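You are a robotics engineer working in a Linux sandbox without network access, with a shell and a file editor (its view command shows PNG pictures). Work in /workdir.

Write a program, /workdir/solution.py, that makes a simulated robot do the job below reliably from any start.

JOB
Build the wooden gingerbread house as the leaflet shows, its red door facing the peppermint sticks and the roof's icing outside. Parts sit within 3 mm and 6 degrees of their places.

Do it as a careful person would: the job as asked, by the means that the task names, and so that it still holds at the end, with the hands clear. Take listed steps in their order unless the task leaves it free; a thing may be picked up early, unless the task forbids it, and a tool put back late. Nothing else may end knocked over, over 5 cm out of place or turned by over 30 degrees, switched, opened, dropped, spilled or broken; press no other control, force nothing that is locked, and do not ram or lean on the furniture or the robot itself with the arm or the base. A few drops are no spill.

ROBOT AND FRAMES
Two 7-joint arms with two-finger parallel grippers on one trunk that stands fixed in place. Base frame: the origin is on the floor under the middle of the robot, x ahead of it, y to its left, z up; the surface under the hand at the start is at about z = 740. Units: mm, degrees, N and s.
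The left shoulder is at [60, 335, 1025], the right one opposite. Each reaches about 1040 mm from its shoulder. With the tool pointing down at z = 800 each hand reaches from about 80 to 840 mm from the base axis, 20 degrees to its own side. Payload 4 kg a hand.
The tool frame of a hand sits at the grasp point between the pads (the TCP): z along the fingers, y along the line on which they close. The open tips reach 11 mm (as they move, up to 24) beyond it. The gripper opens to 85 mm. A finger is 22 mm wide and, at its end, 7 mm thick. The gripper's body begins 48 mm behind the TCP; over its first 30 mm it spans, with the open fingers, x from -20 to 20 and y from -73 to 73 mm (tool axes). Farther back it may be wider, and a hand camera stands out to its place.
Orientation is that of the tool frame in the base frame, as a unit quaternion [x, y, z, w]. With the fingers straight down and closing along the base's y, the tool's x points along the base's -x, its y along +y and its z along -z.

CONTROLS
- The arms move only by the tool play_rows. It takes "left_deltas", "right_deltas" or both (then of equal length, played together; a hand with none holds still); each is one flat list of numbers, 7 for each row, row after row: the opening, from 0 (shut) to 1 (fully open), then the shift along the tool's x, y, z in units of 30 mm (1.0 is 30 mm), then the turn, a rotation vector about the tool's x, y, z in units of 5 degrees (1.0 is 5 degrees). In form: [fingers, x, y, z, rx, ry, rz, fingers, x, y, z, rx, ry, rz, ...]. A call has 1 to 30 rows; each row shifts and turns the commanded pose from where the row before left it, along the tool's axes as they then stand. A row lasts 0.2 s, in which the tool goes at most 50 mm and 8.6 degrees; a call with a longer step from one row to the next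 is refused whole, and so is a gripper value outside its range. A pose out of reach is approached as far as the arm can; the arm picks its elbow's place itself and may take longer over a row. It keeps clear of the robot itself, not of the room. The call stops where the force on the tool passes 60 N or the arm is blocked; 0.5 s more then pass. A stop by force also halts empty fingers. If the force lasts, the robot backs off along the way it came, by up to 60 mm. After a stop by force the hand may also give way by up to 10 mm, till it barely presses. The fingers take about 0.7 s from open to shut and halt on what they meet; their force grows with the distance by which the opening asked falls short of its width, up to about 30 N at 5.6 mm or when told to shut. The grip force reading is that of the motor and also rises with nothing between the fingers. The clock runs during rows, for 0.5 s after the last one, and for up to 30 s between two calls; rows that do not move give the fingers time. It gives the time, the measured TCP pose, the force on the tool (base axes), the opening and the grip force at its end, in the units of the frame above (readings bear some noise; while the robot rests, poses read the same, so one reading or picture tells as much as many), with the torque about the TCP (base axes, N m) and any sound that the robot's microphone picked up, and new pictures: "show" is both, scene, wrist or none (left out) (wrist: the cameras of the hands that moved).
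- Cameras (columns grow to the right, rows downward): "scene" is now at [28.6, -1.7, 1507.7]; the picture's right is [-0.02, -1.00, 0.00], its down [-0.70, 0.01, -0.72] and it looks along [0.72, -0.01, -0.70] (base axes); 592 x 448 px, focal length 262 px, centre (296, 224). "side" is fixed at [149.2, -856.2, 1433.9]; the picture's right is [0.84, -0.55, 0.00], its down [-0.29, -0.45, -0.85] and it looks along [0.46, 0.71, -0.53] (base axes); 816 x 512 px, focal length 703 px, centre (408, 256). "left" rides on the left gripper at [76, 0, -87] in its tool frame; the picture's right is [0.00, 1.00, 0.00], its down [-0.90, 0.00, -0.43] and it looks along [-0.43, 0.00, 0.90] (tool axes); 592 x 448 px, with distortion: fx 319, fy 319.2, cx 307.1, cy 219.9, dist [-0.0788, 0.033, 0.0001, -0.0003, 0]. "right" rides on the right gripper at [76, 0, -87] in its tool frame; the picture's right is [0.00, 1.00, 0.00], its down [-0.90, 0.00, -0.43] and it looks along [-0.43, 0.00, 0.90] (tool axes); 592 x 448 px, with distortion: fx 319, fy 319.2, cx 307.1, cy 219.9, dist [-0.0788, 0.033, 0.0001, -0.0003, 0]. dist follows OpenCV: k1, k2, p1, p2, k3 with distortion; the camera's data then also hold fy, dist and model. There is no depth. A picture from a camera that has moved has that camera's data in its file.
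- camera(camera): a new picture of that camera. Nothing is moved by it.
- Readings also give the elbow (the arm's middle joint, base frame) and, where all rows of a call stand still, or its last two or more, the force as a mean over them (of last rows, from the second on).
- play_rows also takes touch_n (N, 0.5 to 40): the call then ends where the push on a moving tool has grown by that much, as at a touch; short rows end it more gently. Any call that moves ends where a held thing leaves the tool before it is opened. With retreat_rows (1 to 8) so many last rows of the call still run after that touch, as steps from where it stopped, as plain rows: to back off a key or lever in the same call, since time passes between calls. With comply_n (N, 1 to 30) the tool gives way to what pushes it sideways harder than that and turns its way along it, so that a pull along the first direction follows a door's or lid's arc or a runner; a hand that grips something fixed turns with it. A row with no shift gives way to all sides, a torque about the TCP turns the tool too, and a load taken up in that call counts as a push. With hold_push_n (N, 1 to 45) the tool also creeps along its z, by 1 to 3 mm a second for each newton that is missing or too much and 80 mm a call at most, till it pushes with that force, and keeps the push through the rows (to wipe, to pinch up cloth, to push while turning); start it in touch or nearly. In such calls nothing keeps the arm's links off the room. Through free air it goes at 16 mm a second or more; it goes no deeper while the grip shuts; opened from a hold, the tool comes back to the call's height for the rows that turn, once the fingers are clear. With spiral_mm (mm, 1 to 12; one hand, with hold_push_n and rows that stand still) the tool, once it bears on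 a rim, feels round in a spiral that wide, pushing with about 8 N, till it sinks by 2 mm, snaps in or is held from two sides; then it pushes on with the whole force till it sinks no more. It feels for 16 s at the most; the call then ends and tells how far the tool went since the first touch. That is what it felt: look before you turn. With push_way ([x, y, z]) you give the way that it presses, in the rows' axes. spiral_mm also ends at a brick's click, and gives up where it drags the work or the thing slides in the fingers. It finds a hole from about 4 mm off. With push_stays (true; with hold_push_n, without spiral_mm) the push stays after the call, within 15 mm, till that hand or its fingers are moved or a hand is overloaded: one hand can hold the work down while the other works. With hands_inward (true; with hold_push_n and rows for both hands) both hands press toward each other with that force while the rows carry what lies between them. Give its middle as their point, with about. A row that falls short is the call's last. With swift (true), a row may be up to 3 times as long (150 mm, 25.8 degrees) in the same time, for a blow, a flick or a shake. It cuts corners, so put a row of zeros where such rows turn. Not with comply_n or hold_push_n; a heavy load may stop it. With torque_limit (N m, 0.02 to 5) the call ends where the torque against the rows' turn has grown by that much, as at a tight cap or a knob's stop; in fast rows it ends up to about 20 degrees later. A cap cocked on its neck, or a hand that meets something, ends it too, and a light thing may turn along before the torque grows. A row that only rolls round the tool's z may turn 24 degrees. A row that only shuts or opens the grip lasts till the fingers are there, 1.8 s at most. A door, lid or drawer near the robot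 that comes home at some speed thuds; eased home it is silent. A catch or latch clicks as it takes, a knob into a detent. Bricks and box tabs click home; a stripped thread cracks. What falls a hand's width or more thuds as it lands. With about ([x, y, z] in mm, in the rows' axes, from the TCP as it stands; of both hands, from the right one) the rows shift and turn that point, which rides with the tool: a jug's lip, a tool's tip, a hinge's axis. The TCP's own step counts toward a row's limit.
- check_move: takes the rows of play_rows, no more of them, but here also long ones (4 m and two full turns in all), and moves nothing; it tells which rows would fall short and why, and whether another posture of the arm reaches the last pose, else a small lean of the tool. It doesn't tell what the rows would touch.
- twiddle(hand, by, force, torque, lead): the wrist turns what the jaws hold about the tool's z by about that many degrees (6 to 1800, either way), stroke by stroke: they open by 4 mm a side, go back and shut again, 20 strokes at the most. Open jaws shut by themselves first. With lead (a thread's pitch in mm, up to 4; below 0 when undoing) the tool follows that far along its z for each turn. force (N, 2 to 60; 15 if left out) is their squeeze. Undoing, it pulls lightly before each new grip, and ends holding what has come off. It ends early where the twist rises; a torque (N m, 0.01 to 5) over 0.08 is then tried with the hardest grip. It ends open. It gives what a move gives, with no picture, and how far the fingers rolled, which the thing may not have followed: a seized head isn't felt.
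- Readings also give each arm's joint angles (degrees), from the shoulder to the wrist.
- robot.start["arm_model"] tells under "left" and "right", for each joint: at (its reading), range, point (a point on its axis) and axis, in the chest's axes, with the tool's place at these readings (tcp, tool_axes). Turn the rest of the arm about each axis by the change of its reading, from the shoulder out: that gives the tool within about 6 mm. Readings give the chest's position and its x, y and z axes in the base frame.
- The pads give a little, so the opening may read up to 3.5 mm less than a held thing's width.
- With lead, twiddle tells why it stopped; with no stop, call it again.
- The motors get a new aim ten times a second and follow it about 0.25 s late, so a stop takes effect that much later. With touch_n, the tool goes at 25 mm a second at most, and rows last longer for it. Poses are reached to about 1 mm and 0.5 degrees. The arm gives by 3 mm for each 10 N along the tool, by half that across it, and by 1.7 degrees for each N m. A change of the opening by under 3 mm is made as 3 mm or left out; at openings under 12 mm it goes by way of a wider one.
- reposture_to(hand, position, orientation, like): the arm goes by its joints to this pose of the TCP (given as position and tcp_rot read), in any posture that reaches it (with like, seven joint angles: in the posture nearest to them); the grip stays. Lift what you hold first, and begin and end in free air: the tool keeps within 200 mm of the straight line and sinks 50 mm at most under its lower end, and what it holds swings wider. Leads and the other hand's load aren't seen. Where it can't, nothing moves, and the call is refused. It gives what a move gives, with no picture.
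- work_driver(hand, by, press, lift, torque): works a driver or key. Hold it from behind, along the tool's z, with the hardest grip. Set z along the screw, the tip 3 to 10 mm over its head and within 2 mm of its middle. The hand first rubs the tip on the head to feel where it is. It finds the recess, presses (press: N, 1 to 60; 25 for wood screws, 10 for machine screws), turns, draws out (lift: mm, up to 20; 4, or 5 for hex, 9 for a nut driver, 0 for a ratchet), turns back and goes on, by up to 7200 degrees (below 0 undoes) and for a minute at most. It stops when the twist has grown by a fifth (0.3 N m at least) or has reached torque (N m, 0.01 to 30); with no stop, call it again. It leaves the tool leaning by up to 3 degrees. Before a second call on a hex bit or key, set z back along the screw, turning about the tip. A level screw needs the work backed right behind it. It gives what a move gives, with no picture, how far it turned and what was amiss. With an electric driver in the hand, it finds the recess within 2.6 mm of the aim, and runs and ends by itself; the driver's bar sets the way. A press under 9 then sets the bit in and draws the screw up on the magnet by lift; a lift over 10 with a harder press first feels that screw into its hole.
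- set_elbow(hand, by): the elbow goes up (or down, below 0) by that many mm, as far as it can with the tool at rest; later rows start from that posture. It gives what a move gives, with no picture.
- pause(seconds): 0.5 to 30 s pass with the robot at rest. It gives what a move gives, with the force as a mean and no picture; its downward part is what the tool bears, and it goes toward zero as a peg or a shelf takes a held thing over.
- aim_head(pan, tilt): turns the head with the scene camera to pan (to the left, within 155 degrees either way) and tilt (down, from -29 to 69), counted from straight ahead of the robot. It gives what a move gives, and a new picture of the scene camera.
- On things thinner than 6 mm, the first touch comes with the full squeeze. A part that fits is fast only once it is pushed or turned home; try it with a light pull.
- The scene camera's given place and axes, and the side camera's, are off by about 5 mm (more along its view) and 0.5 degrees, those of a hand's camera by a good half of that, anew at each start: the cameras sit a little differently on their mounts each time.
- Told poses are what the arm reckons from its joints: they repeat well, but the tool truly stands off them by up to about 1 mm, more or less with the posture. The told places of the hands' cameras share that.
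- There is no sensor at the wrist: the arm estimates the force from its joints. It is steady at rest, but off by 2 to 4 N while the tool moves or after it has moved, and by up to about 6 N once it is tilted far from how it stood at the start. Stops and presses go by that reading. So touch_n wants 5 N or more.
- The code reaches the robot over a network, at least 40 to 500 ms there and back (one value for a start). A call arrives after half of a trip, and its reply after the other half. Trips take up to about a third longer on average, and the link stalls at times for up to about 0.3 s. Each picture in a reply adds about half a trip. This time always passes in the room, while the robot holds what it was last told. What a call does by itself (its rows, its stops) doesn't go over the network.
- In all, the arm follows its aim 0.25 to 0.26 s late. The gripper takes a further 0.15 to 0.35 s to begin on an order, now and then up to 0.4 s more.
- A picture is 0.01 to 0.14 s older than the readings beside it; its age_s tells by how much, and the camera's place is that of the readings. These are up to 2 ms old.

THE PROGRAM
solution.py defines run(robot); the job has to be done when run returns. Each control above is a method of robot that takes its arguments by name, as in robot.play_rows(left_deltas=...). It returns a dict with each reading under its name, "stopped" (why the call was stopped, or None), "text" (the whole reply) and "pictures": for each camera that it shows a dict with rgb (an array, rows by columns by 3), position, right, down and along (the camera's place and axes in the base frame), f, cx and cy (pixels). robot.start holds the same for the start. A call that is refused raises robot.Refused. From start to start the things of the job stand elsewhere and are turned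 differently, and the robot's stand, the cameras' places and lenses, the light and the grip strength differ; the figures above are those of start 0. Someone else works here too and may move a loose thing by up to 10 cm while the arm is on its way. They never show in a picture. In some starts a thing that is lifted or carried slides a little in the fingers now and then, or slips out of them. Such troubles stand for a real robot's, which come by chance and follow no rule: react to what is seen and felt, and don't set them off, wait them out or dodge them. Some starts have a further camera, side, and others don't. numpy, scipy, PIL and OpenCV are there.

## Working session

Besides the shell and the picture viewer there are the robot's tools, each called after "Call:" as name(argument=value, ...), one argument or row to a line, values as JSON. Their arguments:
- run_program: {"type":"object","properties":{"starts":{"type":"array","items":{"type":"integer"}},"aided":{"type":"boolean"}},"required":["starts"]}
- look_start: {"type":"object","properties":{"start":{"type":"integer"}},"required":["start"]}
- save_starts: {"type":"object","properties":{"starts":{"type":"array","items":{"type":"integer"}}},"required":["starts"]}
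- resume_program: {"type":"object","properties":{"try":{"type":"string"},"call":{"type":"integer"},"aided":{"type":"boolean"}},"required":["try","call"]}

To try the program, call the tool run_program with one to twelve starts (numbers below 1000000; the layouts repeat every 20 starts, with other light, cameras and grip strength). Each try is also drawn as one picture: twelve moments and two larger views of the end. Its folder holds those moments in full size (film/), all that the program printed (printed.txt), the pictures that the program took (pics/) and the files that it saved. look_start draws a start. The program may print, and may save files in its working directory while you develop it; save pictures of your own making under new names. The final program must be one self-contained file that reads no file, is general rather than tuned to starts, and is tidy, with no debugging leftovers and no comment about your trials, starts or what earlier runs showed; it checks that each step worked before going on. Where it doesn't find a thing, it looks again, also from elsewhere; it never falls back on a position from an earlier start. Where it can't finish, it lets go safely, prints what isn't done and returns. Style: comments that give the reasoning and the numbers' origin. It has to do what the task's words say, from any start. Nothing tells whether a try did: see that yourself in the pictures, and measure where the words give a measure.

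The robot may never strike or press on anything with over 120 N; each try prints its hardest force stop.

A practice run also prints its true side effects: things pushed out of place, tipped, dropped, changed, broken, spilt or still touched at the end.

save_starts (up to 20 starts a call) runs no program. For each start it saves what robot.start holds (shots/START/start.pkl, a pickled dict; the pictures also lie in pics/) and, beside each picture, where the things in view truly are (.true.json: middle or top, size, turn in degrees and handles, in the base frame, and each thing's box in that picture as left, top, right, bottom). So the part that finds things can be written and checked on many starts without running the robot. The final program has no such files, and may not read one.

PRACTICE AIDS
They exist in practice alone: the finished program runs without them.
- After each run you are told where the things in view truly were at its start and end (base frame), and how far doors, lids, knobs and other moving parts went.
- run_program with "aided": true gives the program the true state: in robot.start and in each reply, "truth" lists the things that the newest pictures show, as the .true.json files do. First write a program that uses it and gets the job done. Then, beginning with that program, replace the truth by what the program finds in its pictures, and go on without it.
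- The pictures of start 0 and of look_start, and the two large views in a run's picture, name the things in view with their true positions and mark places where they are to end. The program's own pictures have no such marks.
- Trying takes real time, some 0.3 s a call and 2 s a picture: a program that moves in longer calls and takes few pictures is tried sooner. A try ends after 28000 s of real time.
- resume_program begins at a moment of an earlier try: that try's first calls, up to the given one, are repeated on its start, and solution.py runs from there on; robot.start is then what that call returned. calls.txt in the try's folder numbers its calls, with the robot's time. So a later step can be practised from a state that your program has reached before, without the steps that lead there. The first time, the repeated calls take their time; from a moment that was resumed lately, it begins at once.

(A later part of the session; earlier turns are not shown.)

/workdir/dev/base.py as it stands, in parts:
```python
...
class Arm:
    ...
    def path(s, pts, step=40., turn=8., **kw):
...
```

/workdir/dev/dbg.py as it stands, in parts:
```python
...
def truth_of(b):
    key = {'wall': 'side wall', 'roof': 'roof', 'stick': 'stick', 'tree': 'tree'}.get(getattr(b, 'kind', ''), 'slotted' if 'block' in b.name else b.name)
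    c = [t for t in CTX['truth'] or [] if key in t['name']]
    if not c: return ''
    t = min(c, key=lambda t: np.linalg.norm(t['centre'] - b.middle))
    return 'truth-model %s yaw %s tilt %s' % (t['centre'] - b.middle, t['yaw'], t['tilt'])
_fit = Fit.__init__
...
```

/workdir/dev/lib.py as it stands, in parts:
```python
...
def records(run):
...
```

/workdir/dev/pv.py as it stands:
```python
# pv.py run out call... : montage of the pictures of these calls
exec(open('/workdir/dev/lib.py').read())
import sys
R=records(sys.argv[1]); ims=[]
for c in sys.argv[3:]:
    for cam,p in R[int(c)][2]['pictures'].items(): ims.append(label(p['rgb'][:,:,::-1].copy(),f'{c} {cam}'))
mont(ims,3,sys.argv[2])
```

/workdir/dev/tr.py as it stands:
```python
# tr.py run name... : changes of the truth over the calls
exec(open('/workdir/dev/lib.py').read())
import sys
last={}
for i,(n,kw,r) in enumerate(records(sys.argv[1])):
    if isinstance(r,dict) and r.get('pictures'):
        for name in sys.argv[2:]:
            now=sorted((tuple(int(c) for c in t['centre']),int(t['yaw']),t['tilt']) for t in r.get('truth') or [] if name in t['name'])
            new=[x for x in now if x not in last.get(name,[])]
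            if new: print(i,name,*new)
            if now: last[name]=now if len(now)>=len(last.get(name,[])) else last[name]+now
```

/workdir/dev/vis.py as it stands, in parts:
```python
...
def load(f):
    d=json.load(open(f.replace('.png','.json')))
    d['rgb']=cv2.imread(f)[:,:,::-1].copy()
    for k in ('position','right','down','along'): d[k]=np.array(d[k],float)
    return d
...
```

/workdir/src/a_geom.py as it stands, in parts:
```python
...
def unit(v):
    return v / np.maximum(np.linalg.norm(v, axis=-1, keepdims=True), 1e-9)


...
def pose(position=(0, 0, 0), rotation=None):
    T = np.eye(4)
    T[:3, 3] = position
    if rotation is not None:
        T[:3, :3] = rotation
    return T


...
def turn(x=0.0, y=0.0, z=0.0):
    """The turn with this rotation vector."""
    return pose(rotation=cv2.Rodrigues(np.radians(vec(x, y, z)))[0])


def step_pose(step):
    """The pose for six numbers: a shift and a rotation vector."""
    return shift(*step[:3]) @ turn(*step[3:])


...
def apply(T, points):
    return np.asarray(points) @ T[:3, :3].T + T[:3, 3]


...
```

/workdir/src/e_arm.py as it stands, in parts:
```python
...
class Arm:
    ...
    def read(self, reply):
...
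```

```bash
cd /workdir && cat > dev/t21.py <<'E'
exec(open('/workdir/dev/lib.py').read())
import sys
R=records('015_start44')
print(R[0][2]['arm_model']); print([k for k in R[0][2]])
for k in range(160,215):
    n,kw,r=R[k]
    if isinstance(r,dict) and 'left_elbow' in r and n!='pause' and n!='camera': print(k,n,r['left_elbow'],r['right_elbow'],r['left_joint angles'])
E
python dev/t21.py
```

```text
{'left': {'at': [0.23, 30.2, -33.49, 77.9, 16.58, 76.73, 146.1], 'range': [[-175.0, 175.0], [-126.0, 126.0], [-175.0, 175.0], [2.0, 145.0], [-175.0, 175.0], [-117.0, 117.0], [-175.0, 175.0]], 'point': [[60.0, 330.0, -128.4], [60.0, 335.4, 0.0], [165.9, 341.3, 181.8], [268.7, 335.6, 365.4], [434.0, 217.2, 319.4], [519.5, 159.5, 295.2], [519.5, 159.4, 127.7]], 'axis': [[0.0, 0.0, -1.0], [0.004, 1.0, 0.0], [0.5031, -0.002, 0.8643], [0.4802, 0.8321, -0.2776], [0.808, -0.5427, -0.2291], [0.5576, 0.8301, 0.0002], [0.0004, 0.0, -1.0]], 'slides': [False, False, False, False, False, False, False], 'tcp': [519.5, 159.4, -14.3], 'tool_axes': [[-1.0, -0.0002, -0.0004], [-0.0002, 1.0, 0.0], [0.0004, 0.0, -1.0]]}, 'right': {'at': [-26.32, 32.2, -65.84, 82.74, 29.33, 83.7, 140.67], 'range': [[-175.0, 175.0], [-126.0, 126.0], [-175.0, 175.0], [2.0, 145.0], [-175.0, 175.0], [-117.0, 117.0], [-175.0, 175.0]], 'point': [[60.0, -330.0, -128.4], [57.6, -334.8, 0.0], [155.3, -390.2, 178.0], [252.5, -435.4, 359.1], [409.6, -299.8, 339.4], [491.0, -233.0, 327.8], [491.1, -232.9, 160.4]], 'axis': [[0.0, 0.0, 1.0], [0.4434, 0.8963, 0.0], [-0.4776, 0.2363, -0.8462], [-0.5106, 0.7091, 0.4862], [-0.7695, -0.6292, 0.1094], [-0.633, 0.7741, -0.0008], [-0.0008, 0.0004, 1.0]], 'slides': [False, False, False, False, False, False, False], 'tcp': [491.2, -233.0, 18.3], 'tool_axes': [[-1.0, 0.001, -0.0008], [0.001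, 1.0, -0.0004], [0.0008, -0.0004, -1.0]]}}
['stopped', 'text', 'time_s', 'left_position', 'left_tcp_rot', 'left_force', 'left_ft_torque', 'left_grip_width', 'left_grasp_force', 'left_joint angles', 'left_elbow', 'right_position', 'right_tcp_rot', 'right_force', 'right_ft_torque', 'right_grip_width', 'right_grasp_force', 'right_joint angles', 'right_elbow', 'chest position', 'chest axes', 'head pan, tilt', 'truth', 'pictures', 'arm_model']
161 play_rows [385.0, 409.1, 1281.2] [153.1, -392.1, 1431.2] [-12.3, 53.2, -54.0, 90.0, 30.9, 60.5, 85.7]
164 play_rows [385.9, 411.9, 1279.1] [153.1, -392.1, 1431.2] [-12.7, 53.6, -54.1, 90.7, 31.2, 59.5, 86.1]
165 play_rows [395.8, 400.9, 1267.1] [153.1, -392.1, 1431.2] [-10.6, 55.5, -51.3, 93.4, 33.5, 54.4, 83.5]
166 play_rows [401.2, 401.0, 1262.0] [153.1, -392.1, 1431.2] [-10.5, 56.4, -50.8, 93.9, 34.0, 52.8, 83.3]
167 play_rows [399.9, 401.0, 1262.1] [153.1, -392.1, 1431.2] [-10.6, 56.3, -50.8, 94.0, 34.0, 52.5, 83.1]
168 play_rows [392.1, 406.0, 1273.1] [153.1, -392.1, 1431.2] [-11.6, 54.6, -52.2, 92.9, 32.5, 55.4, 84.2]
171 play_rows [291.0, 578.0, 1274.1] [153.2, -391.1, 1431.0] [-45.3, 54.5, -79.2, 116.8, 28.7, 38.8, 130.5]
174 play_rows [283.0, 577.0, 1282.0] [153.0, -392.1, 1430.8] [-46.1, 53.2, -77.3, 117.9, 24.4, 36.4, 138.1]
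177 play_rows [275.0, 576.9, 1289.0] [153.2, -390.9, 1430.9] [-47.1, 52.0, -75.4, 119.1, 19.5, 34.4, 145.6]
180 play_rows [271.1, 586.9, 1283.1] [154.0, -391.0, 1429.9] [-48.8, 52.9, -77.1, 119.9, 19.7, 34.3, 147.2]
183 play_rows [265.0, 576.8, 1296.9] [152.9, -390.9, 1431.0] [-48.4, 50.5, -75.9, 120.2, 14.3, 33.6, 153.6]
186 play_rows [256.1, 575.1, 1305.2] [152.9, -390.9, 1431.0] [-49.6, 49.0, -74.2, 120.7, 8.9, 32.9, 160.4]
189 play_rows [246.0, 576.0, 1311.0] [152.9, -390.9, 1431.0] [-51.0, 47.9, -73.7, 121.7, 5.5, 32.2, 164.5]
192 play_rows [247.2, 587.9, 1300.0] [152.9, -390.9, 1431.0] [-52.2, 49.9, -74.8, 121.4, 7.7, 32.5, 162.7]
194 play_rows [247.2, 587.9, 1300.0] [301.8, -445.9, 1348.9] [-52.2, 49.9, -74.8, 121.4, 7.7, 32.5, 162.7]
199 play_rows [247.2, 587.9, 1300.0] [242.9, -324.8, 1404.0] [-52.2, 49.9, -74.8, 121.4, 7.8, 32.5, 162.7]
202 play_rows [247.2, 587.9, 1300.0] [242.9, -325.0, 1403.0] [-52.2, 49.9, -74.8, 121.4, 7.8, 32.5, 162.7]
203 play_rows [247.2, 587.9, 1300.0] [283.1, -314.8, 1381.0] [-52.2, 49.9, -74.8, 121.4, 7.8, 32.5, 162.7]
204 play_rows [247.2, 587.9, 1300.0] [291.1, -311.1, 1376.1] [-52.2, 49.9, -74.8, 121.4, 7.8, 32.5, 162.7]
205 play_rows [247.2, 587.9, 1300.0] [297.0, -316.9, 1372.1] [-52.3, 50.0, -74.9, 121.4, 7.8, 32.5, 162.9]
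206 play_rows [247.9, 587.0, 1301.1] [293.1, -313.0, 1374.9] [-52.0, 49.8, -74.9, 121.3, 7.7, 32.8, 162.8]
208 play_rows [243.0, 587.0, 1304.1] [295.0, -313.0, 1373.8] [-52.5, 49.3, -80.3, 119.8, 10.9, 36.4, 156.3]
210 play_rows [240.0, 585.9, 1306.0] [294.1, -312.9, 1373.8] [-53.0, 48.9, -81.8, 119.2, 12.4, 37.9, 151.5]
212 play_rows [150.9, 396.9, 1430.1] [294.1, -312.9, 1373.8] [-32.5, 16.2, -44.1, 98.6, 11.9, 70.1, 75.6]
214 play_rows [150.9, 396.9, 1430.1] [250.9, -273.9, 1394.9] [-32.5, 16.2, -44.1, 98.6, 11.9, 70.1, 75.6]
```

```bash
cd /workdir && cat > dev/t22.py <<'E'
exec(open('/workdir/dev/lib.py').read())
import sys,os
def light(run):
    c=f'/tmp/light_{run}.pkl'
    if not os.path.exists(c):
        out=[]
        with open(f'/workdir/runs/{run}/rec.pkl','rb') as f:
            while True:
                try: n,kw,r=pickle.load(f)
                except EOFError: break
                if isinstance(r,dict): r.pop('pictures',None)
                out.append((n,kw,r))
        pickle.dump(out,open(c,'wb'))
    return pickle.load(open(c,'rb'))
if __name__=='__main__':
  for f in sorted(glob.glob('runs/*/rec.pkl')):
    run=f.split('/')[1]; R=light(run)
    if len(R)<100: continue
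    b=[t['centre'] for t in R[0][2].get('truth') or [] if 'door' in t['name']]
    L=np.array([r['left_elbow'] for n,k,r in R if isinstance(r,dict) and 'left_elbow' in r]); Q=np.array([r['right_elbow'] for n,k,r in R if isinstance(r,dict) and 'left_elbow' in r])
    print(run,b and (np.array(b[0])-(63,250,0))[:2],'L y',L[0,1],L[:,1].max(),'zmin',L[:,2].min(),'R y',Q[0,1],Q[:,1].min(),Q[:,2].min())
E
python dev/t22.py
```

```text
009_start0 [499.   0.] L y 335.9 492.0 zmin 1273.1 R y -452.8 -494.1 1242.0
009_start15 [499. 100.] L y 515.1 531.0 zmin 1298.0 R y -350.0 -382.1 1243.2
009_start16 [449. -50.] L y 331.9 418.1 zmin 1272.9 R y -201.9 -447.0 1317.0
009_start19 [ 399. -100.] L y 232.0 459.9 zmin 1256.2 R y -527.9 -530.1 1300.9
012_start39 [ 399. -100.] L y 241.2 422.0 zmin 1225.0 R y -550.9 -550.9 1346.0
013_start21 [399.   0.] L y 327.0 406.0 zmin 1284.0 R y -359.9 -404.9 1333.0
013_start24 [399.   0.] L y 329.2 418.0 zmin 1324.9 R y -371.0 -423.0 1336.9
013_start25 [449.  50.] L y 515.1 515.1 zmin 1291.9 R y -365.0 -417.1 1264.9
013_start26 [449.  50.] L y 480.0 480.0 zmin 1276.1 R y -414.8 -416.1 1286.0
013_start27 [449. 100.] L y 462.1 462.1 zmin 1297.3 R y -268.0 -402.1 1237.1
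013_start28 [449.   0.] L y 336.0 415.7 zmin 1267.0 R y -418.9 -418.9 1294.0
013_start29 [449. -50.] L y 333.9 416.1 zmin 1243.0 R y -511.0 -511.0 1322.8
014_start26 [449.  50.] L y 480.0 480.0 zmin 1280.8 R y -414.8 -418.2 1201.8
015_start40 [499.   0.] L y 337.9 588.0 zmin 1122.9 R y -434.1 -510.0 1171.1
015_start41 [399.   0.] L y 448.0 482.1 zmin 1287.1 R y -371.0 -701.0 1185.9
015_start42 [399. -50.] L y 271.1 439.1 zmin 1252.1 R y -450.0 -450.0 1322.9
015_start43 [449. 100.] L y 447.0 619.0 zmin 1160.9 R y -320.0 -427.9 1257.2
015_start44 [399.   0.] L y 335.9 587.9 zmin 1262.0 R y -434.8 -447.1 1279.9
015_start45 [449.  50.] L y 360.0 576.0 zmin 1277.1 R y -361.0 -582.0 1246.9
```

```bash
cd /workdir && cat > dev/t23.py <<'E'
__name__='x'
exec(open('/workdir/dev/t22.py').read())
def chain(m,q):
    T=np.eye(4); P=[];A=[]
    for k in range(7):
        p,a=np.array(m['point'][k]),unit(np.array(m['axis'][k]))
        P.append(apply(T,p)); A.append(T[:3,:3]@a)
        T=T@pose(p)@turn(*(a*(q[k]-m['at'][k])))@pose(-p)
    return np.array(P),np.array(A),T@pose(m['tcp'],Rotation.from_matrix(np.array(m['tool_axes']).T).as_matrix())
def sim(m,q,rows,W=np.ones(7)):
    q=np.array(q,float); goal=chain(m,q)[2]
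    for row in rows:
        for _ in range(3):
            goal=goal@step_pose(np.r_[row[1:4]*10,row[4:]*5/3])
            for _ in range(2):
                P,A,T=chain(m,q)
                J=np.r_[np.cross(A,T[:3,3]-P).T*np.pi/180,A.T]
                e=np.r_[goal[:3,3]-T[:3,3],Rotation.from_matrix(goal[:3,:3]@T[:3,:3].T).as_rotvec(degrees=True)]
                q+=W*(np.linalg.pinv(J*W)@e)
    return q
for run in ('015_start44','015_start40'):
    R=light(run); M=R[0][2]['arm_model']; last=R[0][2]; n=0
    for k,(name,kw,r) in enumerate(R[1:],1):
        if not isinstance(r,dict) or 'left_elbow' not in r: continue
        for s in ('left','right'):
            if name=='play_rows' and s+'_deltas' in kw and not r['stopped']:
                q0,q1=np.array(last[s+'_joint angles']),np.array(r[s+'_joint angles'])
                if abs(q1-q0)[:4].max()>22:
                    q=sim(M[s],q0,np.array(kw[s+'_deltas']).reshape(-1,7)); n+=1
                    if n%2: print(k,s[0],q0.round().astype(int),q1.round().astype(int),(q-q1).round().astype(int),(chain(M[s],q)[0][3]-chain(M[s],q1)[0][3]).round())
        last=r
E
python dev/t23.py
```

```text
8 r [-36  18 -51  99  14  70  71] [ -2  40 -47 113   9  20  49] [ 0 -1 -1  0  1  1 -1] [-4. -0.  3.]
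20 r [ 27  39 -32  91  23  57  25] [ 13  43 -55  98  40  61  99] [0 0 0 0 0 0 1] [-1. -0.  1.]
26 l [-36  17 -50  99  14  70  73] [ -2  40 -47 114   8  19  50] [ 0 -1 -1  0  1  1 -1] [-4.  1.  3.]
34 l [ 37  35  -9  92   6  54 -48] [ 26  38 -31  92  23  56  25] [ 0  0  1  0 -1  0  1] [-2. -1.  1.]
51 l [-12  34 -33  96  22  56  61] [ 21  41 -31  81  22  64  35] [ 0  0 -1  0  0  0  0] [ 2.  2. -2.]
76 l [ -4  23 -35 100  16  61  54] [-16  -6 -56 136  14  32 128] [1 0 1 1 1 0 0] [-1.  0. -0.]
84 l [ 29  43 -32  75  32  87  26] [  7  27 -18  86   8  68 -26] [ 0 -1  0  1  0 -1  1] [-5.  1.  2.]
100 l [-40   8 -78 133  37  35 116] [ -85  -11 -107  143   -3    6   72] [ -2   1  -2   0  10   0 -10] [2. 5. 1.]
107 l [-126  -17 -145  145   -2   -8   73] [ -85  -11 -106  143   -5    5   73] [1 0 1 0 0 1 0] [-2. -1. -0.]
123 l [-106  -36 -130   94  -30   65   74] [-136  -19 -120   99  -17   72  110] [0 0 0 0 0 0 0] [ 1. -1. -1.]
137 l [  3  32 -53  91  27  70  66] [ 13  18 -65 123  47  54  74] [-1 -1  1  1  0 -1  0] [-5.  2.  2.]
145 l [ 18  34 -42  82  23  73  29] [ 20  32 -19  79  10  71 -39] [ 0 -1  0  1  0  0  0] [-4.  2.  3.]
157 l [ 12  34 -41  86  24  69  33] [ -6  44 -65 100  43  65 108] [ 0  0  1 -1 -1  0  1] [-2. -2.  2.]
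199 r [-24  40 -78 118  14  19 144] [  4  26 -39 118 -56  23  30] [0 0 0 0 0 0 0] [ 1. -0. -0.]
214 r [  6  34 -44 118 -60  12  36] [ 18  29 -30  88  15  68  99] [ 1  0  1 -2 -1  1  1] [ 1.  4. -1.]
239 l [-14  24 -37 126  25  36  50] [  4  36 -55  89  31  71  86] [0 0 0 1 0 0 0] [-3. -2.  2.]
257 l [ 25  26 -56 111  49  59  76] [ 24  35 -38  82  22  71  25] [0 0 0 0 0 0 1] [-1.  3.  1.]
265 l [ 26  50 -16  54   0  93 -37] [-41  20 -57  99  17  71  70] [12 -2 17 -2 -6 -1  6] [  5. -31.   5.]
291 r [ 29  39 -38  74  29  88 112] [  0  28 -19  91  10  62  69] [ 0 -1  0  2  0 -1  0] [-7. -0.  4.]
315 r [ 30  26  -4  88 -13  59 -28] [ 31  49  -2  54  -9  94 -32] [0 0 0 0 0 0 0] [ 0.  0. -0.]
323 r [ 34  32 -22  82  12  69  33] [ 36  20 -38 112  40  52  84] [0 0 0 0 0 0 0] [-1.  0.  0.]
332 r [ 22  22   7 112 -31  45 -84] [ -3  16 -20 113   7  52  70] [ 0  1  0 -1  0  1  1] [ 4. -1. -1.]
355 r [ 30  30 -19  81  10  70  40] [ 24  15 -16 105  16  70  44] [ 0  0  0 -1  0  1  0] [-0.  1.  0.]
378 r [ 36  33 -36 108  45  48  82] [  4   9 -20 113  18  66  58] [ 0 -2  0  2 -1  0  0] [-13.  -1.   2.]
401 r [ 26  28 -40 118  47  43  83] [-18  13 -26  99   6  69  80] [-1 -2 -1  2  0 -1  1] [-11.   2.   2.]
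439 l [  5  31 -45 110  28  50  26] [-37  18 -51  98  15  71  73] [0 0 0 0 0 0 0] [-1.  0.  0.]
450 l [-28  19 -44 136  24  32  55] [  7  25 -43 114  22  49  28] [-1  0 -1  0  0  0  0] [-0.  2.  0.]
457 l [  9   7 -76 132  36  51  71] [ 15  23 -43  98  17  65  27] [-4  1 -5  0  3  1 -2] [11.  9. -4.]
465 l [ 14  43 -18  69   2  87 -30] [ 12  35 -18  94   1  70 -29] [-1  0 -1  0  0  0  0] [0. 3. 0.]
477 l [ 32  17 -26 140  64  27  65] [  8  21 -22 129   4  27  57] [ 1  0  2  1 -2 -1  2] [-3. -3.  1.]
489 r [-35  18 -50  99  14  70  71] [ -1  17 -38 117 -52  34 -82] [ 0  1  1 -2  2  1 -2] [ 7.  1. -2.]
526 r [  4  30 -45 110  28  50  28] [-24   2 -47 120  14  64  60] [-2  0 -2  0  0  0  0] [-2.  0.  0.]
550 r [ 38  48 -47  89  46  68  36] [-36  18 -51  99  15  71  71] [-2 -1 -1  2 -1 -1  1] [-8.  1.  2.]
565 r [ 23  43 -58 116  63  54  62] [  9  26 -80  88  37  88  91] [ 0 -1  0  0  0 -1  0] [-4. -0.  2.]
583 r [ 21  41 -60 115  60  56  65] [-20   8 -58 117  18  67  44] [-1 -1 -2  1 -1  0  0] [-7.  1.  1.]
598 r [ -50   18 -144  145   36   58   63] [ -89  -39 -118   95  -17   76   64] [-1  0  0  1  0 -1  1] [ 4. -2.  2.]
606 r [-132  -52 -107   82  -41  100   25] [-123  -50 -107  112  -42   80   36] [0 0 1 0 0 0 0] [-2.  1.  0.]
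615 r [ -97  -36 -120  122  -17   49   77] [-140  -15 -153  133  -12   34  176] [ 19  -4  24  -1 -13   4  15] [-14.  46. -10.]
650 r [-132    0 -148  121    0   59  164] [-109  -34 -138   93   -5   72   60] [-4  1 -4  0  2 -1 -2] [ 11. -10.   5.]
658 r [-148  -50 -125   69  -34   98   19] [-134  -50 -126   92  -37   81   18] [0 0 1 0 0 0 0] [-1.  2. -0.]
666 r [-132  -28 -142  115  -24   45   94] [-116   -9 -147  138   17   18  132] [ 0  0  0  0  1  0 -1] [-1. -0.  0.]
702 r [-155  -19 -125  124  -52   82  -20] [-149  -14 -142   99   -9   70  100] [-3  0 -4 -1  1  0 -2] [ 1. -6.  1.]
719 l [ 54  41 -20  89  27  60  50] [ 42  19 -30 112  38  51  86] [ 0  0  1  0 -1  0  1] [ 1. -1. -1.]
731 l [ 34  49   4  54 -13  95 -29] [-10  12 -15 100   3  69  85] [ 4  2  5 -2 -1  0  1] [14. -5. -3.]
5 r [-28  30 -64  83  27  84 144] [-19  29 -37  80  17  76  71] [-1  0 -1  0  0  0  0] [-2. -2.  1.]
24 r [ 12  49 -50  81  39  68 113] [-18  28 -35  80  16  76  72] [-1 -2  0  3 -1 -1  0] [-13.   1.   6.]
30 l [ -6  49 -50  96  18  33  49] [ 27  44 -14  76  11  62 -43] [0 0 0 0 0 0 0] [-1. -1.  0.]
61 l [ -4  26 -56 113  52  49  99] [ 40  71 -25   8  40 114  52] [-1  1  0 -1  0  0  1] [ 4.  3. -4.]
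69 l [ 12  53 -25  40  19  90 -27] [  8  47 -24  67  19  70 -32] [ 0  0 -1  0  0  0  0] [ 1.  2. -1.]
81 l [ -8  55 -63  76  48  77 125] [  9  57 -29  60  25  68  -1] [-1  0 -1  0  1  1  0] [ 2.  5. -3.]
93 r [-18  28 -35  80  16  77  72] [-38  28 -32 107 -35  61  29] [ 1  0  1 -1 -1  1  0] [2. 4. 1.]
116 r [-30  35 -34 115 -41  43  33] [ 23  50 -21  59  16  73  48] [ 1  0  0  1  0 -1 -1] [-3.  3.  2.]
141 l [-22  50 -59  85  44  71  46] [ 10  50 -56  78  41  73  22] [ 0  0 -1  0  1  1 -1] [ 2.  1. -2.]
163 l [-25  48 -58  99  46  60  41] [  7  52 -66  66  47  88  73] [-1  0 -1  1  0  0 -1] [-0.  5.  1.]
170 l [  8  40 -75 108  64  70  74] [ 19  53 -56  54  41  90  29] [-1  0 -1  1  0  0  0] [ 2.  5. -0.]
208 l [ 12  47 -37  60  26  80 -44] [ -1  60 -74  77  58  82 111] [ 0  0  1 -1 -1  0  1] [-1. -1.  1.]
227 l [ 12  46 -35  61  25  79 -43] [-38  76 -74  99  39  39  57] [ 0  0  1 -1 -2  0  2] [ 1. -2.  3.]
239 r [-11  26 -23  80  10  75  78] [-44  35 -42 107 -27  54 114] [0 0 0 0 0 0 0] [-0.  2.  1.]
262 r [-37  43 -44 114 -31  36 118] [ -1  52 -51  94  -4  24 153] [ 0  0  0  1  0 -1  1] [-1.  1.  2.]
285 r [-10  46 -56  95  -7  32 156] [ -4  25 -12  81   5  75  82] [ 0 -2  0  2  0  0  0] [-11.  -0.   5.]
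302 l [ 14  64 -70  63  58  85 109] [-31  37 -66 102  37  66  44] [ 0 -1  0  2 -1 -1 -1] [-8. -4.  6.]
325 l [  0  60 -71  78  56  81 111] [ 10  42 -72 102  64  71  78] [ 0  0  1  0  0 -1  0] [-0. -1.  0.]
346 l [ 34  67 -36  30  46 104  40] [  9  44 -61  91  62  66  94] [ 1 -1  2  0 -2 -1  2] [-5. -2.  4.]
352 r [ -4  25 -12  81   5  75  82] [ 21  54 -31  44  25  87 138] [ 0 -2  0  4 -1 -2 -1] [-8. -2. 11.]
364 r [ 33  25 -27 102  37  50 100] [ 34  40 -13  64   8  76  45] [0 0 1 1 0 0 0] [-0. -1.  1.]
386 r [  5  39 -11  88   9  54  72] [ 26  45 -30  63  30  89 126] [ 0 -1  1  2 -1 -1 -1] [-6. -3.  6.]
410 r [  3  45 -14  76  11  60  72] [ 31  38   0  65 -14  69 -26] [ 0  1  1 -2 -1  1  0] [ 4.  2. -3.]
429 r [ 27  70 -12   9   1 117 -32] [ 26  43 -29  64  20  78  37] [ 0 -1  1  1 -1 -1  1] [-2. -2.  3.]
437 r [ 22  29 -44 102  47  56  92] [ 16  26 -10  97  -9  47 -34] [-1  0 -1  1  0  0 -1] [-2. -2.  1.]
453 r [  2  38 -27  95  20  52  53] [ -9   9 -52 127  36  37 111] [-1  0 -1  1  0 -1  1] [-2. -1.  0.]
461 r [ 10  34 -31  78  18  72  49] [ 13  36  -8  69   4  75 -20] [-1 -1 -1  1  0 -1  0] [-4. -4.  3.]
477 r [ -7  27 -41 121  57  32 104] [ -2  35 -30  95  20  56  53] [ 0  0  1  0 -1  0  0] [-1.  2.  1.]
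500 r [ 22  42 -29  61  19  80  43] [ 17  34 -44  88  45  62 106] [-1  0 -1  0  1  0 -1] [ 1. -2. -0.]
512 r [ 27  64 -16  16   3 117 -35] [-22  30 -42  80  20  77  70] [ 2  1  4 -2 -1  0  1] [ 7.  7. -2.]
524 r [  7  40 -32 100  38  60  31] [ 18  42 -56  92  53  65  91] [ 0  0 -1  1  0  0 -1] [-2. -0.  1.]
547 r [ -7  36 -32 108  40  53  41] [  6  36 -61 101  51  62  95] [ 0 -1  0  1 -1 -1  0] [-8. -1.  6.]
563 l [-30  35 -55  79  28  81  66] [-24  23 -59 106  22  63  48] [ 0  1 -1  0  1  1 -1] [ 3.  2. -2.]
625 l [  3  40 -42  93  31  59  34] [-36  17 -53 108  15  62  68] [ 0  1  0  0  1  1 -1] [ 4.  2. -1.]
```

```bash
cd /workdir && awk '/PRACTICE DROP right wall/{f=1} f{print; if(++n>75) exit}' runs/015_start43/log.txt | sed 's/truth-model/tm/; s/  */ /g; s/\[ /[/g; s/ \]/]/g; s/match //; s/ q \[.*//' | cut -c1-170; python dev/tr.py 015_start43 "side wall" "window" | tail -22
```

```text
[117 167] PRACTICE DROP right wall 11 14 [27.62 -3.9 161.83]
[117 167] TROUBLE in insert practice drop
[117 167] find right wall
[119 170] move left at [486.34 418.43 1013.09] err [0.34 0.43 -0.91] 0.45 w 17.9
[121 175] move right at [333.57 95.97 936.36] err [-1.07 0.19 -0.57] 0.35 w 85.0
[125 180] move right at [475.27 166.79 974.1] err [-0.33 1.11 -0.] 0.41 w 85.0
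[129 185] move right at [545.53 95.08 973.61] err [0.02 -0.7 -0.5] 0.43 w 85.0
[131 186] fit snow base 0.74 n 1193 [0.27 0.06 -0.15 -0. -0. 0.14] tm [0.75 0.26 0.93] yaw -90.0 tilt 0
[131 186] best right wall 0.94 n 288 at [480.84 111.41 775.71] tilt 90 tm [1.16 0.59 1.29] yaw -90.0 tilt 90
[131 186] best right wall 0.88 n 321 at [480.87 111.49 775.7] tilt 90 tm [1.13 0.51 1.3] yaw -90.0 tilt 90
[133 193] move right at [484.89 -202.19 1014.78] err [-1.11 -0.19 0.78] 0.28 w 85.0
[133 193] look_closely left right wall
[135 197] move left at [481.35 62.61 951.06] err [0.48 -0.46 0.4] 0.20 w 85.0
[139 206] move left at [481. 216.8 923.03] err [0.13 -0.03 -0.52] 0.21 w 85.0
[141 207] best right wall 0.89 n 502 at [481.43 112.17 776.47] tilt 90 tm [0.57 -0.17 0.53] yaw -90.0 tilt 90
[141 207] best right wall 0.85 n 547 at [493.06 112.19 776.55] tilt 90 tm [-11.06 -0.19 0.45] yaw -90.0 tilt 90
[141 207] best right wall 0.85 n 547 at [493.06 112.18 776.55] tilt 90 tm [-11.06 -0.18 0.45] yaw -90.0 tilt 90
[141 207] -> look_closely True
[141 207] fetch right wall
[141 207] loose_grasps left right wall
[141 207] drag left right wall
[141 207] poke left right wall
[141 207] -> poke False
[141 207] poke left right wall
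[141 207] -> poke False
[141 207] poke left right wall
[141 207] -> poke False
[141 207] poke left right wall
[141 207] -> poke False
[141 207] poke left right wall
[141 207] -> poke False
[141 207] poke left right wall
[141 207] -> poke False
[141 207] poke left right wall
[141 207] -> poke False
[141 207] poke left right wall
[141 207] -> poke False
[141 207] poke left right wall
[141 207] -> poke False
[141 207] poke left right wall
[141 207] -> poke False
[141 207] poke left right wall
[141 207] -> poke False
[141 207] poke left right wall
[144 223] move left at [464.99 159.24 858.93] err [-1.25 -0.12 -0.28] 0.21 w 0.0
[145 225] move left at [466.66 137.85 814.43] err [0.42 -0.38 0.54] 0.28 w 0.0
[146 228] move left 5 TOUCH at [467.06 138.15 803.43] err [0.76 -0.1 3.54] 0.28 w 0.0
[147 231] move left 12 at [496.66 139.06 803.63] err [-0.4 0.91 0.2] 0.00 w 0.0
[148 234] move left at [496.89 159.45 861.13] err [0.26 -0.86 0.25] 0.49 w 0.0
[148 234] -> poke True
[148 234] TROUBLE in drag the right wall had to be drawn clear
[148 234] TROUBLE in fetch the right wall had to be drawn clear
[148 234] look_closely left right wall
[150 236] move left at [459.47 111.61 951.23] err [-0.17 -0.57 -0.28] 0.25 w 85.0
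[154 241] move left at [508.32 63.55 951.23] err [0.26 -0.22 -0.28] 0.38 w 84.6
[158 250] move left at [507.95 217.93 923.62] err [-0.11 0.41 -0.78] 0.29 w 84.6
[160 251] best right wall 0.56 n 734 at [506.06 112.07 776.46] tilt 90 tm [-23.06 -0.07 0.54] yaw -90.0 tilt 90
[160 251] best right wall 0.93 n 704 at [481.95 112.01 776.39] tilt 89 tm [1.05 -0.01 0.61] yaw -90.0 tilt 90
[160 251] best right wall 0.93 n 701 at [481.96 112. 776.39] tilt 89 tm [1.04 -0. 0.61] yaw -90.0 tilt 90
[160 251] -> look_closely True
[160 251] fetch right wall
[160 251] loose_grasps left right wall
[160 251] drag left right wall
[160 251] poke left right wall
[160 251] -> poke False
[160 251] poke left right wall
[160 251] -> poke False
[160 251] poke left right wall
[160 251] -> poke False
[160 251] poke left right wall
[160 251] -> poke False
[160 251] poke left right wall
[160 251] -> poke False
[160 251] poke left right wall
[160 251] -> poke False
[160 251] poke left right wall
0 side wall ((414, 350, 799), -90, 0) ((464, 350, 799), -90, 0)
0 window ((564, 350, 825), -90, 0)
73 window ((522, 100, 857), -90, 0)
77 window ((524, 99, 857), -90, 0)
83 window ((524, 100, 827), -90, 0)
123 side wall ((482, 112, 777), -90, 90)
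123 window ((530, 100, 827), -90, 6)
152 side wall ((483, 112, 777), -90, 90)
173 side wall ((482, 112, 777), -90, 90)
189 side wall ((483, 112, 777), -90, 90)
208 side wall ((482, 112, 777), -90, 90)
229 side wall ((483, 111, 777), -90, 90)
245 side wall ((482, 111, 777), -90, 90)
264 side wall ((483, 112, 777), -90, 90)
304 side wall ((483, 111, 777), -90, 90)
338 side wall ((482, 111, 777), -90, 90)
```

```bash
cd /workdir && awk '/PRACTICE DROP right roof/{f=1} f{print; if(++n>50) exit}' runs/015_start45/log.txt | sed 's/truth-model/tm/; s/  */ /g; s/\[ /[/g; s/ \]/]/g; s/match //; s/ q \[.*//' | cut -c1-170
```

```text
[173 255] PRACTICE DROP right roof panel 11 13 [26.2 -62.79 146.17]
[173 255] TROUBLE in lay_roof practice drop
[173 255] find right roof panel
[175 258] move right at [336.07 -11.51 936.48] err [0.66 0.43 -0.45] 0.23 w 85.1
[179 264] move right at [476.22 57.39 974.71] err [-0.17 -0.57 0.6] 0.27 w 85.1
[183 269] move right at [546.3 -12.09 974.08] err [0.01 -0.15 -0.02] 0.36 w 85.1
[185 270] fit snow base 0.91 n 1272 [-0.27 -0.09 0.21 -0. -0. -0.01] tm [-0.92 -0.76 0.62] yaw -90.0 tilt 0
[185 270] best right roof panel 0.66 n 167 at [401.48 -129.2 730.31] tilt 19 tm [43.52 89.2 84.69] yaw -10.0 tilt 0
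[185 270] best right roof panel 0.69 n 291 at [402.94 -134. 732.4] tilt 161 tm [42.06 94. 82.6] yaw -10.0 tilt 0
[185 270] best right roof panel 0.18 n 93 at [336.96 -34.8 958.63] tilt 148 tm [108.04 -5.2 -143.63] yaw -10.0 tilt 0
[185 270] best right roof panel 0.21 n 117 at [335.89 -30.42 958.07] tilt 145 tm [109.11 -9.58 -143.07] yaw -10.0 tilt 0
[185 270] best right roof panel 0.15 n 396 at [380.47 -31.22 861.51] tilt 62 tm [64.53 -8.78 -46.51] yaw -10.0 tilt 0
[185 270] best right roof panel 0.16 n 406 at [384.09 -30.49 857.13] tilt 64 tm [60.91 -9.51 -42.13] yaw -10.0 tilt 0
[186 270] CHECK right hand would fall short: row 2, 3 (row 2: joint 6 at its end (1 is at the shoulder); short by 9.0 mm and 2.0 degrees; no clear posture reaches the las
[188 280] move right at [491.19 52.79 973.86] err [-0.71 0.79 -0.25] 0.38 w 85.1
[192 285] move right at [422.52 122.06 974.12] err [0.52 0.16 0.02] 0.34 w 85.1
[196 290] move right at [281.11 52.13 936.63] err [0.08 0.13 -0.29] 0.28 w 85.1
[198 291] fit snow base 0.82 n 953 [0.26 0.25 0.1 0.01 0. -0.02] tm [-1.18 -1.02 0.52] yaw -90.0 tilt 0
[198 291] best right roof panel 0.42 n 296 at [389.44 -111.12 775.72] tilt 50 tm [55.56 71.12 39.28] yaw -10.0 tilt 0
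[198 291] best right roof panel 0.53 n 396 at [391.06 -110.54 775.53] tilt 130 tm [53.94 70.54 39.47] yaw -10.0 tilt 0
[198 291] best right roof panel 0.47 n 820 at [428.6 -53.86 825.06] tilt 31 tm [16.4 13.86 -10.06] yaw -10.0 tilt 0
[198 291] best right roof panel 0.45 n 705 at [431.9 -55.67 823.24] tilt 31 tm [13.1 15.67 -8.24] yaw -10.0 tilt 0
[198 291] look_closely right right roof panel
[200 299] move right at [368.94 -55.71 929.21] err [-0.38 -0.05 0.21] 0.27 w 85.1
[204 304] move right at [431.97 7.14 928.77] err [0.07 0.23 -0.23] 0.22 w 85.1
[208 309] move right at [494.34 -55.21 928.76] err [-0.15 0.46 -0.24] 0.33 w 85.1
[210 310] best right roof panel 0.13 n 1065 at [433.76 -53.84 820.67] tilt 27 tm [11.24 13.84 -5.67] yaw -10.0 tilt 0
[210 310] best right roof panel 0.42 n 459 at [442.39 -39.47 756.25] tilt 5 tm [2.61 -0.53 58.75] yaw -10.0 tilt 0
[210 310] best right roof panel 0.41 n 371 at [446.23 -39.4 759.47] tilt 179 tm [-1.23 -0.6 55.53] yaw -10.0 tilt 0
[210 310] -> look_closely False
[210 310] best right roof panel 0.47 n 139 at [526.88 -142.49 727.88] tilt 149 tm [40.12 -57.51 73.12] yaw -90.0 tilt 0
[210 310] best right roof panel 0.59 n 95 at [527.92 -135.99 728.36] tilt 33 tm [39.08 -64.01 72.64] yaw -90.0 tilt 0
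[211 310] CHECK right hand would fall short: row 2, 3 (row 2: joint 4 at its end (1 is at the shoulder); short by 51.0 mm and 5.0 degrees; no clear posture reaches the la
[212 310] CHECK right hand would fall short: row 2, 3 (row 2: joint 4, 6 at its end (1 is at the shoulder); short by 105.0 mm and 9.0 degrees; no clear posture reaches th
[213 310] CHECK right hand would fall short: row 5, 6 (row 5: joint 4 at its end (1 is at the shoulder); short by 23.0 mm and 7.0 degrees; no clear posture reaches the la
[214 310] CHECK right hand would fall short: row 5, 6 (row 5: joint 4 at its end (1 is at the shoulder); short by 88.0 mm and 17.0 degrees; no clear posture reaches the l
[216 323] move right at [461.43 51.54 937.08] err [0.4 -0.46 0.16] 0.18 w 85.1
[221 335] move right at [601.37 -89.72 936.49] err [-0.63 -0.74 -0.43] 0.26 w 85.1
[223 336] fit snow base 0.82 n 1703 [0.21 -0.22 0.03 0. -0.01 -0.1] 
[223 336] best right roof panel 0.30 n 325 at [441.51 -49.99 849.2] tilt 48 tm [3.49 9.99 -34.2] yaw -10.0 tilt 0
[223 336] best right roof panel 0.30 n 325 at [441.44 -50.03 849.22] tilt 48 tm [3.56 10.03 -34.22] yaw -10.0 tilt 0
[223 336] best right roof panel 0.33 n 147 at [491.91 -131.28 918.29] tilt 107 tm [-46.91 91.28 -103.29] yaw -10.0 tilt 0
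[223 336] best right roof panel 0.42 n 93 at [493.81 -132.38 921.56] tilt 109 tm [-48.81 92.38 -106.56] yaw -10.0 tilt 0
[223 336] best right roof panel 0.28 n 118 at [460.14 -22.17 774.56] tilt 101 tm [-15.14 -17.83 40.44] yaw -10.0 tilt 0
[223 336] best right roof panel 0.24 n 155 at [457.99 -17.07 776.64] tilt 77 tm [-12.99 -22.93 38.36] yaw -10.0 tilt 0
[225 348] move right at [562.66 -187.89 937.05] err [-0.31 0.11 0.13] 0.38 w 85.1
[229 353] move right at [421.86 -46.75 935.2] err [-0.14 0.28 -1.72] 0.51 w 85.1
[233 358] move right at [280.14 -188.09 935.88] err [-0.89 -0.09 -1.05] 0.28 w 85.1
[235 360] fit right block 0.78 n 945 [-0.35 0.26 -0.7 0. 0. -0.02] tm [-0.48 -0.42 1.36] yaw -90.0 tilt 0
[235 360] best right roof panel 0.33 n 198 at [423.85 -43.75 763.37] tilt 72 tm [21.15 3.75 51.63] yaw -10.0 tilt 0
[235 360] best right roof panel 0.34 n 204 at [424.41 -43.23 762.04] tilt 73 tm [20.59 3.23 52.96] yaw -10.0 tilt 0
```

```bash
cd /workdir && python dev/pv.py 015_start45 v/a.png 177 181 185 202 206 210; python dev/pv.py 015_start43 v/b.png 123 127 131 137 141 156
```

```text
(no output)
```

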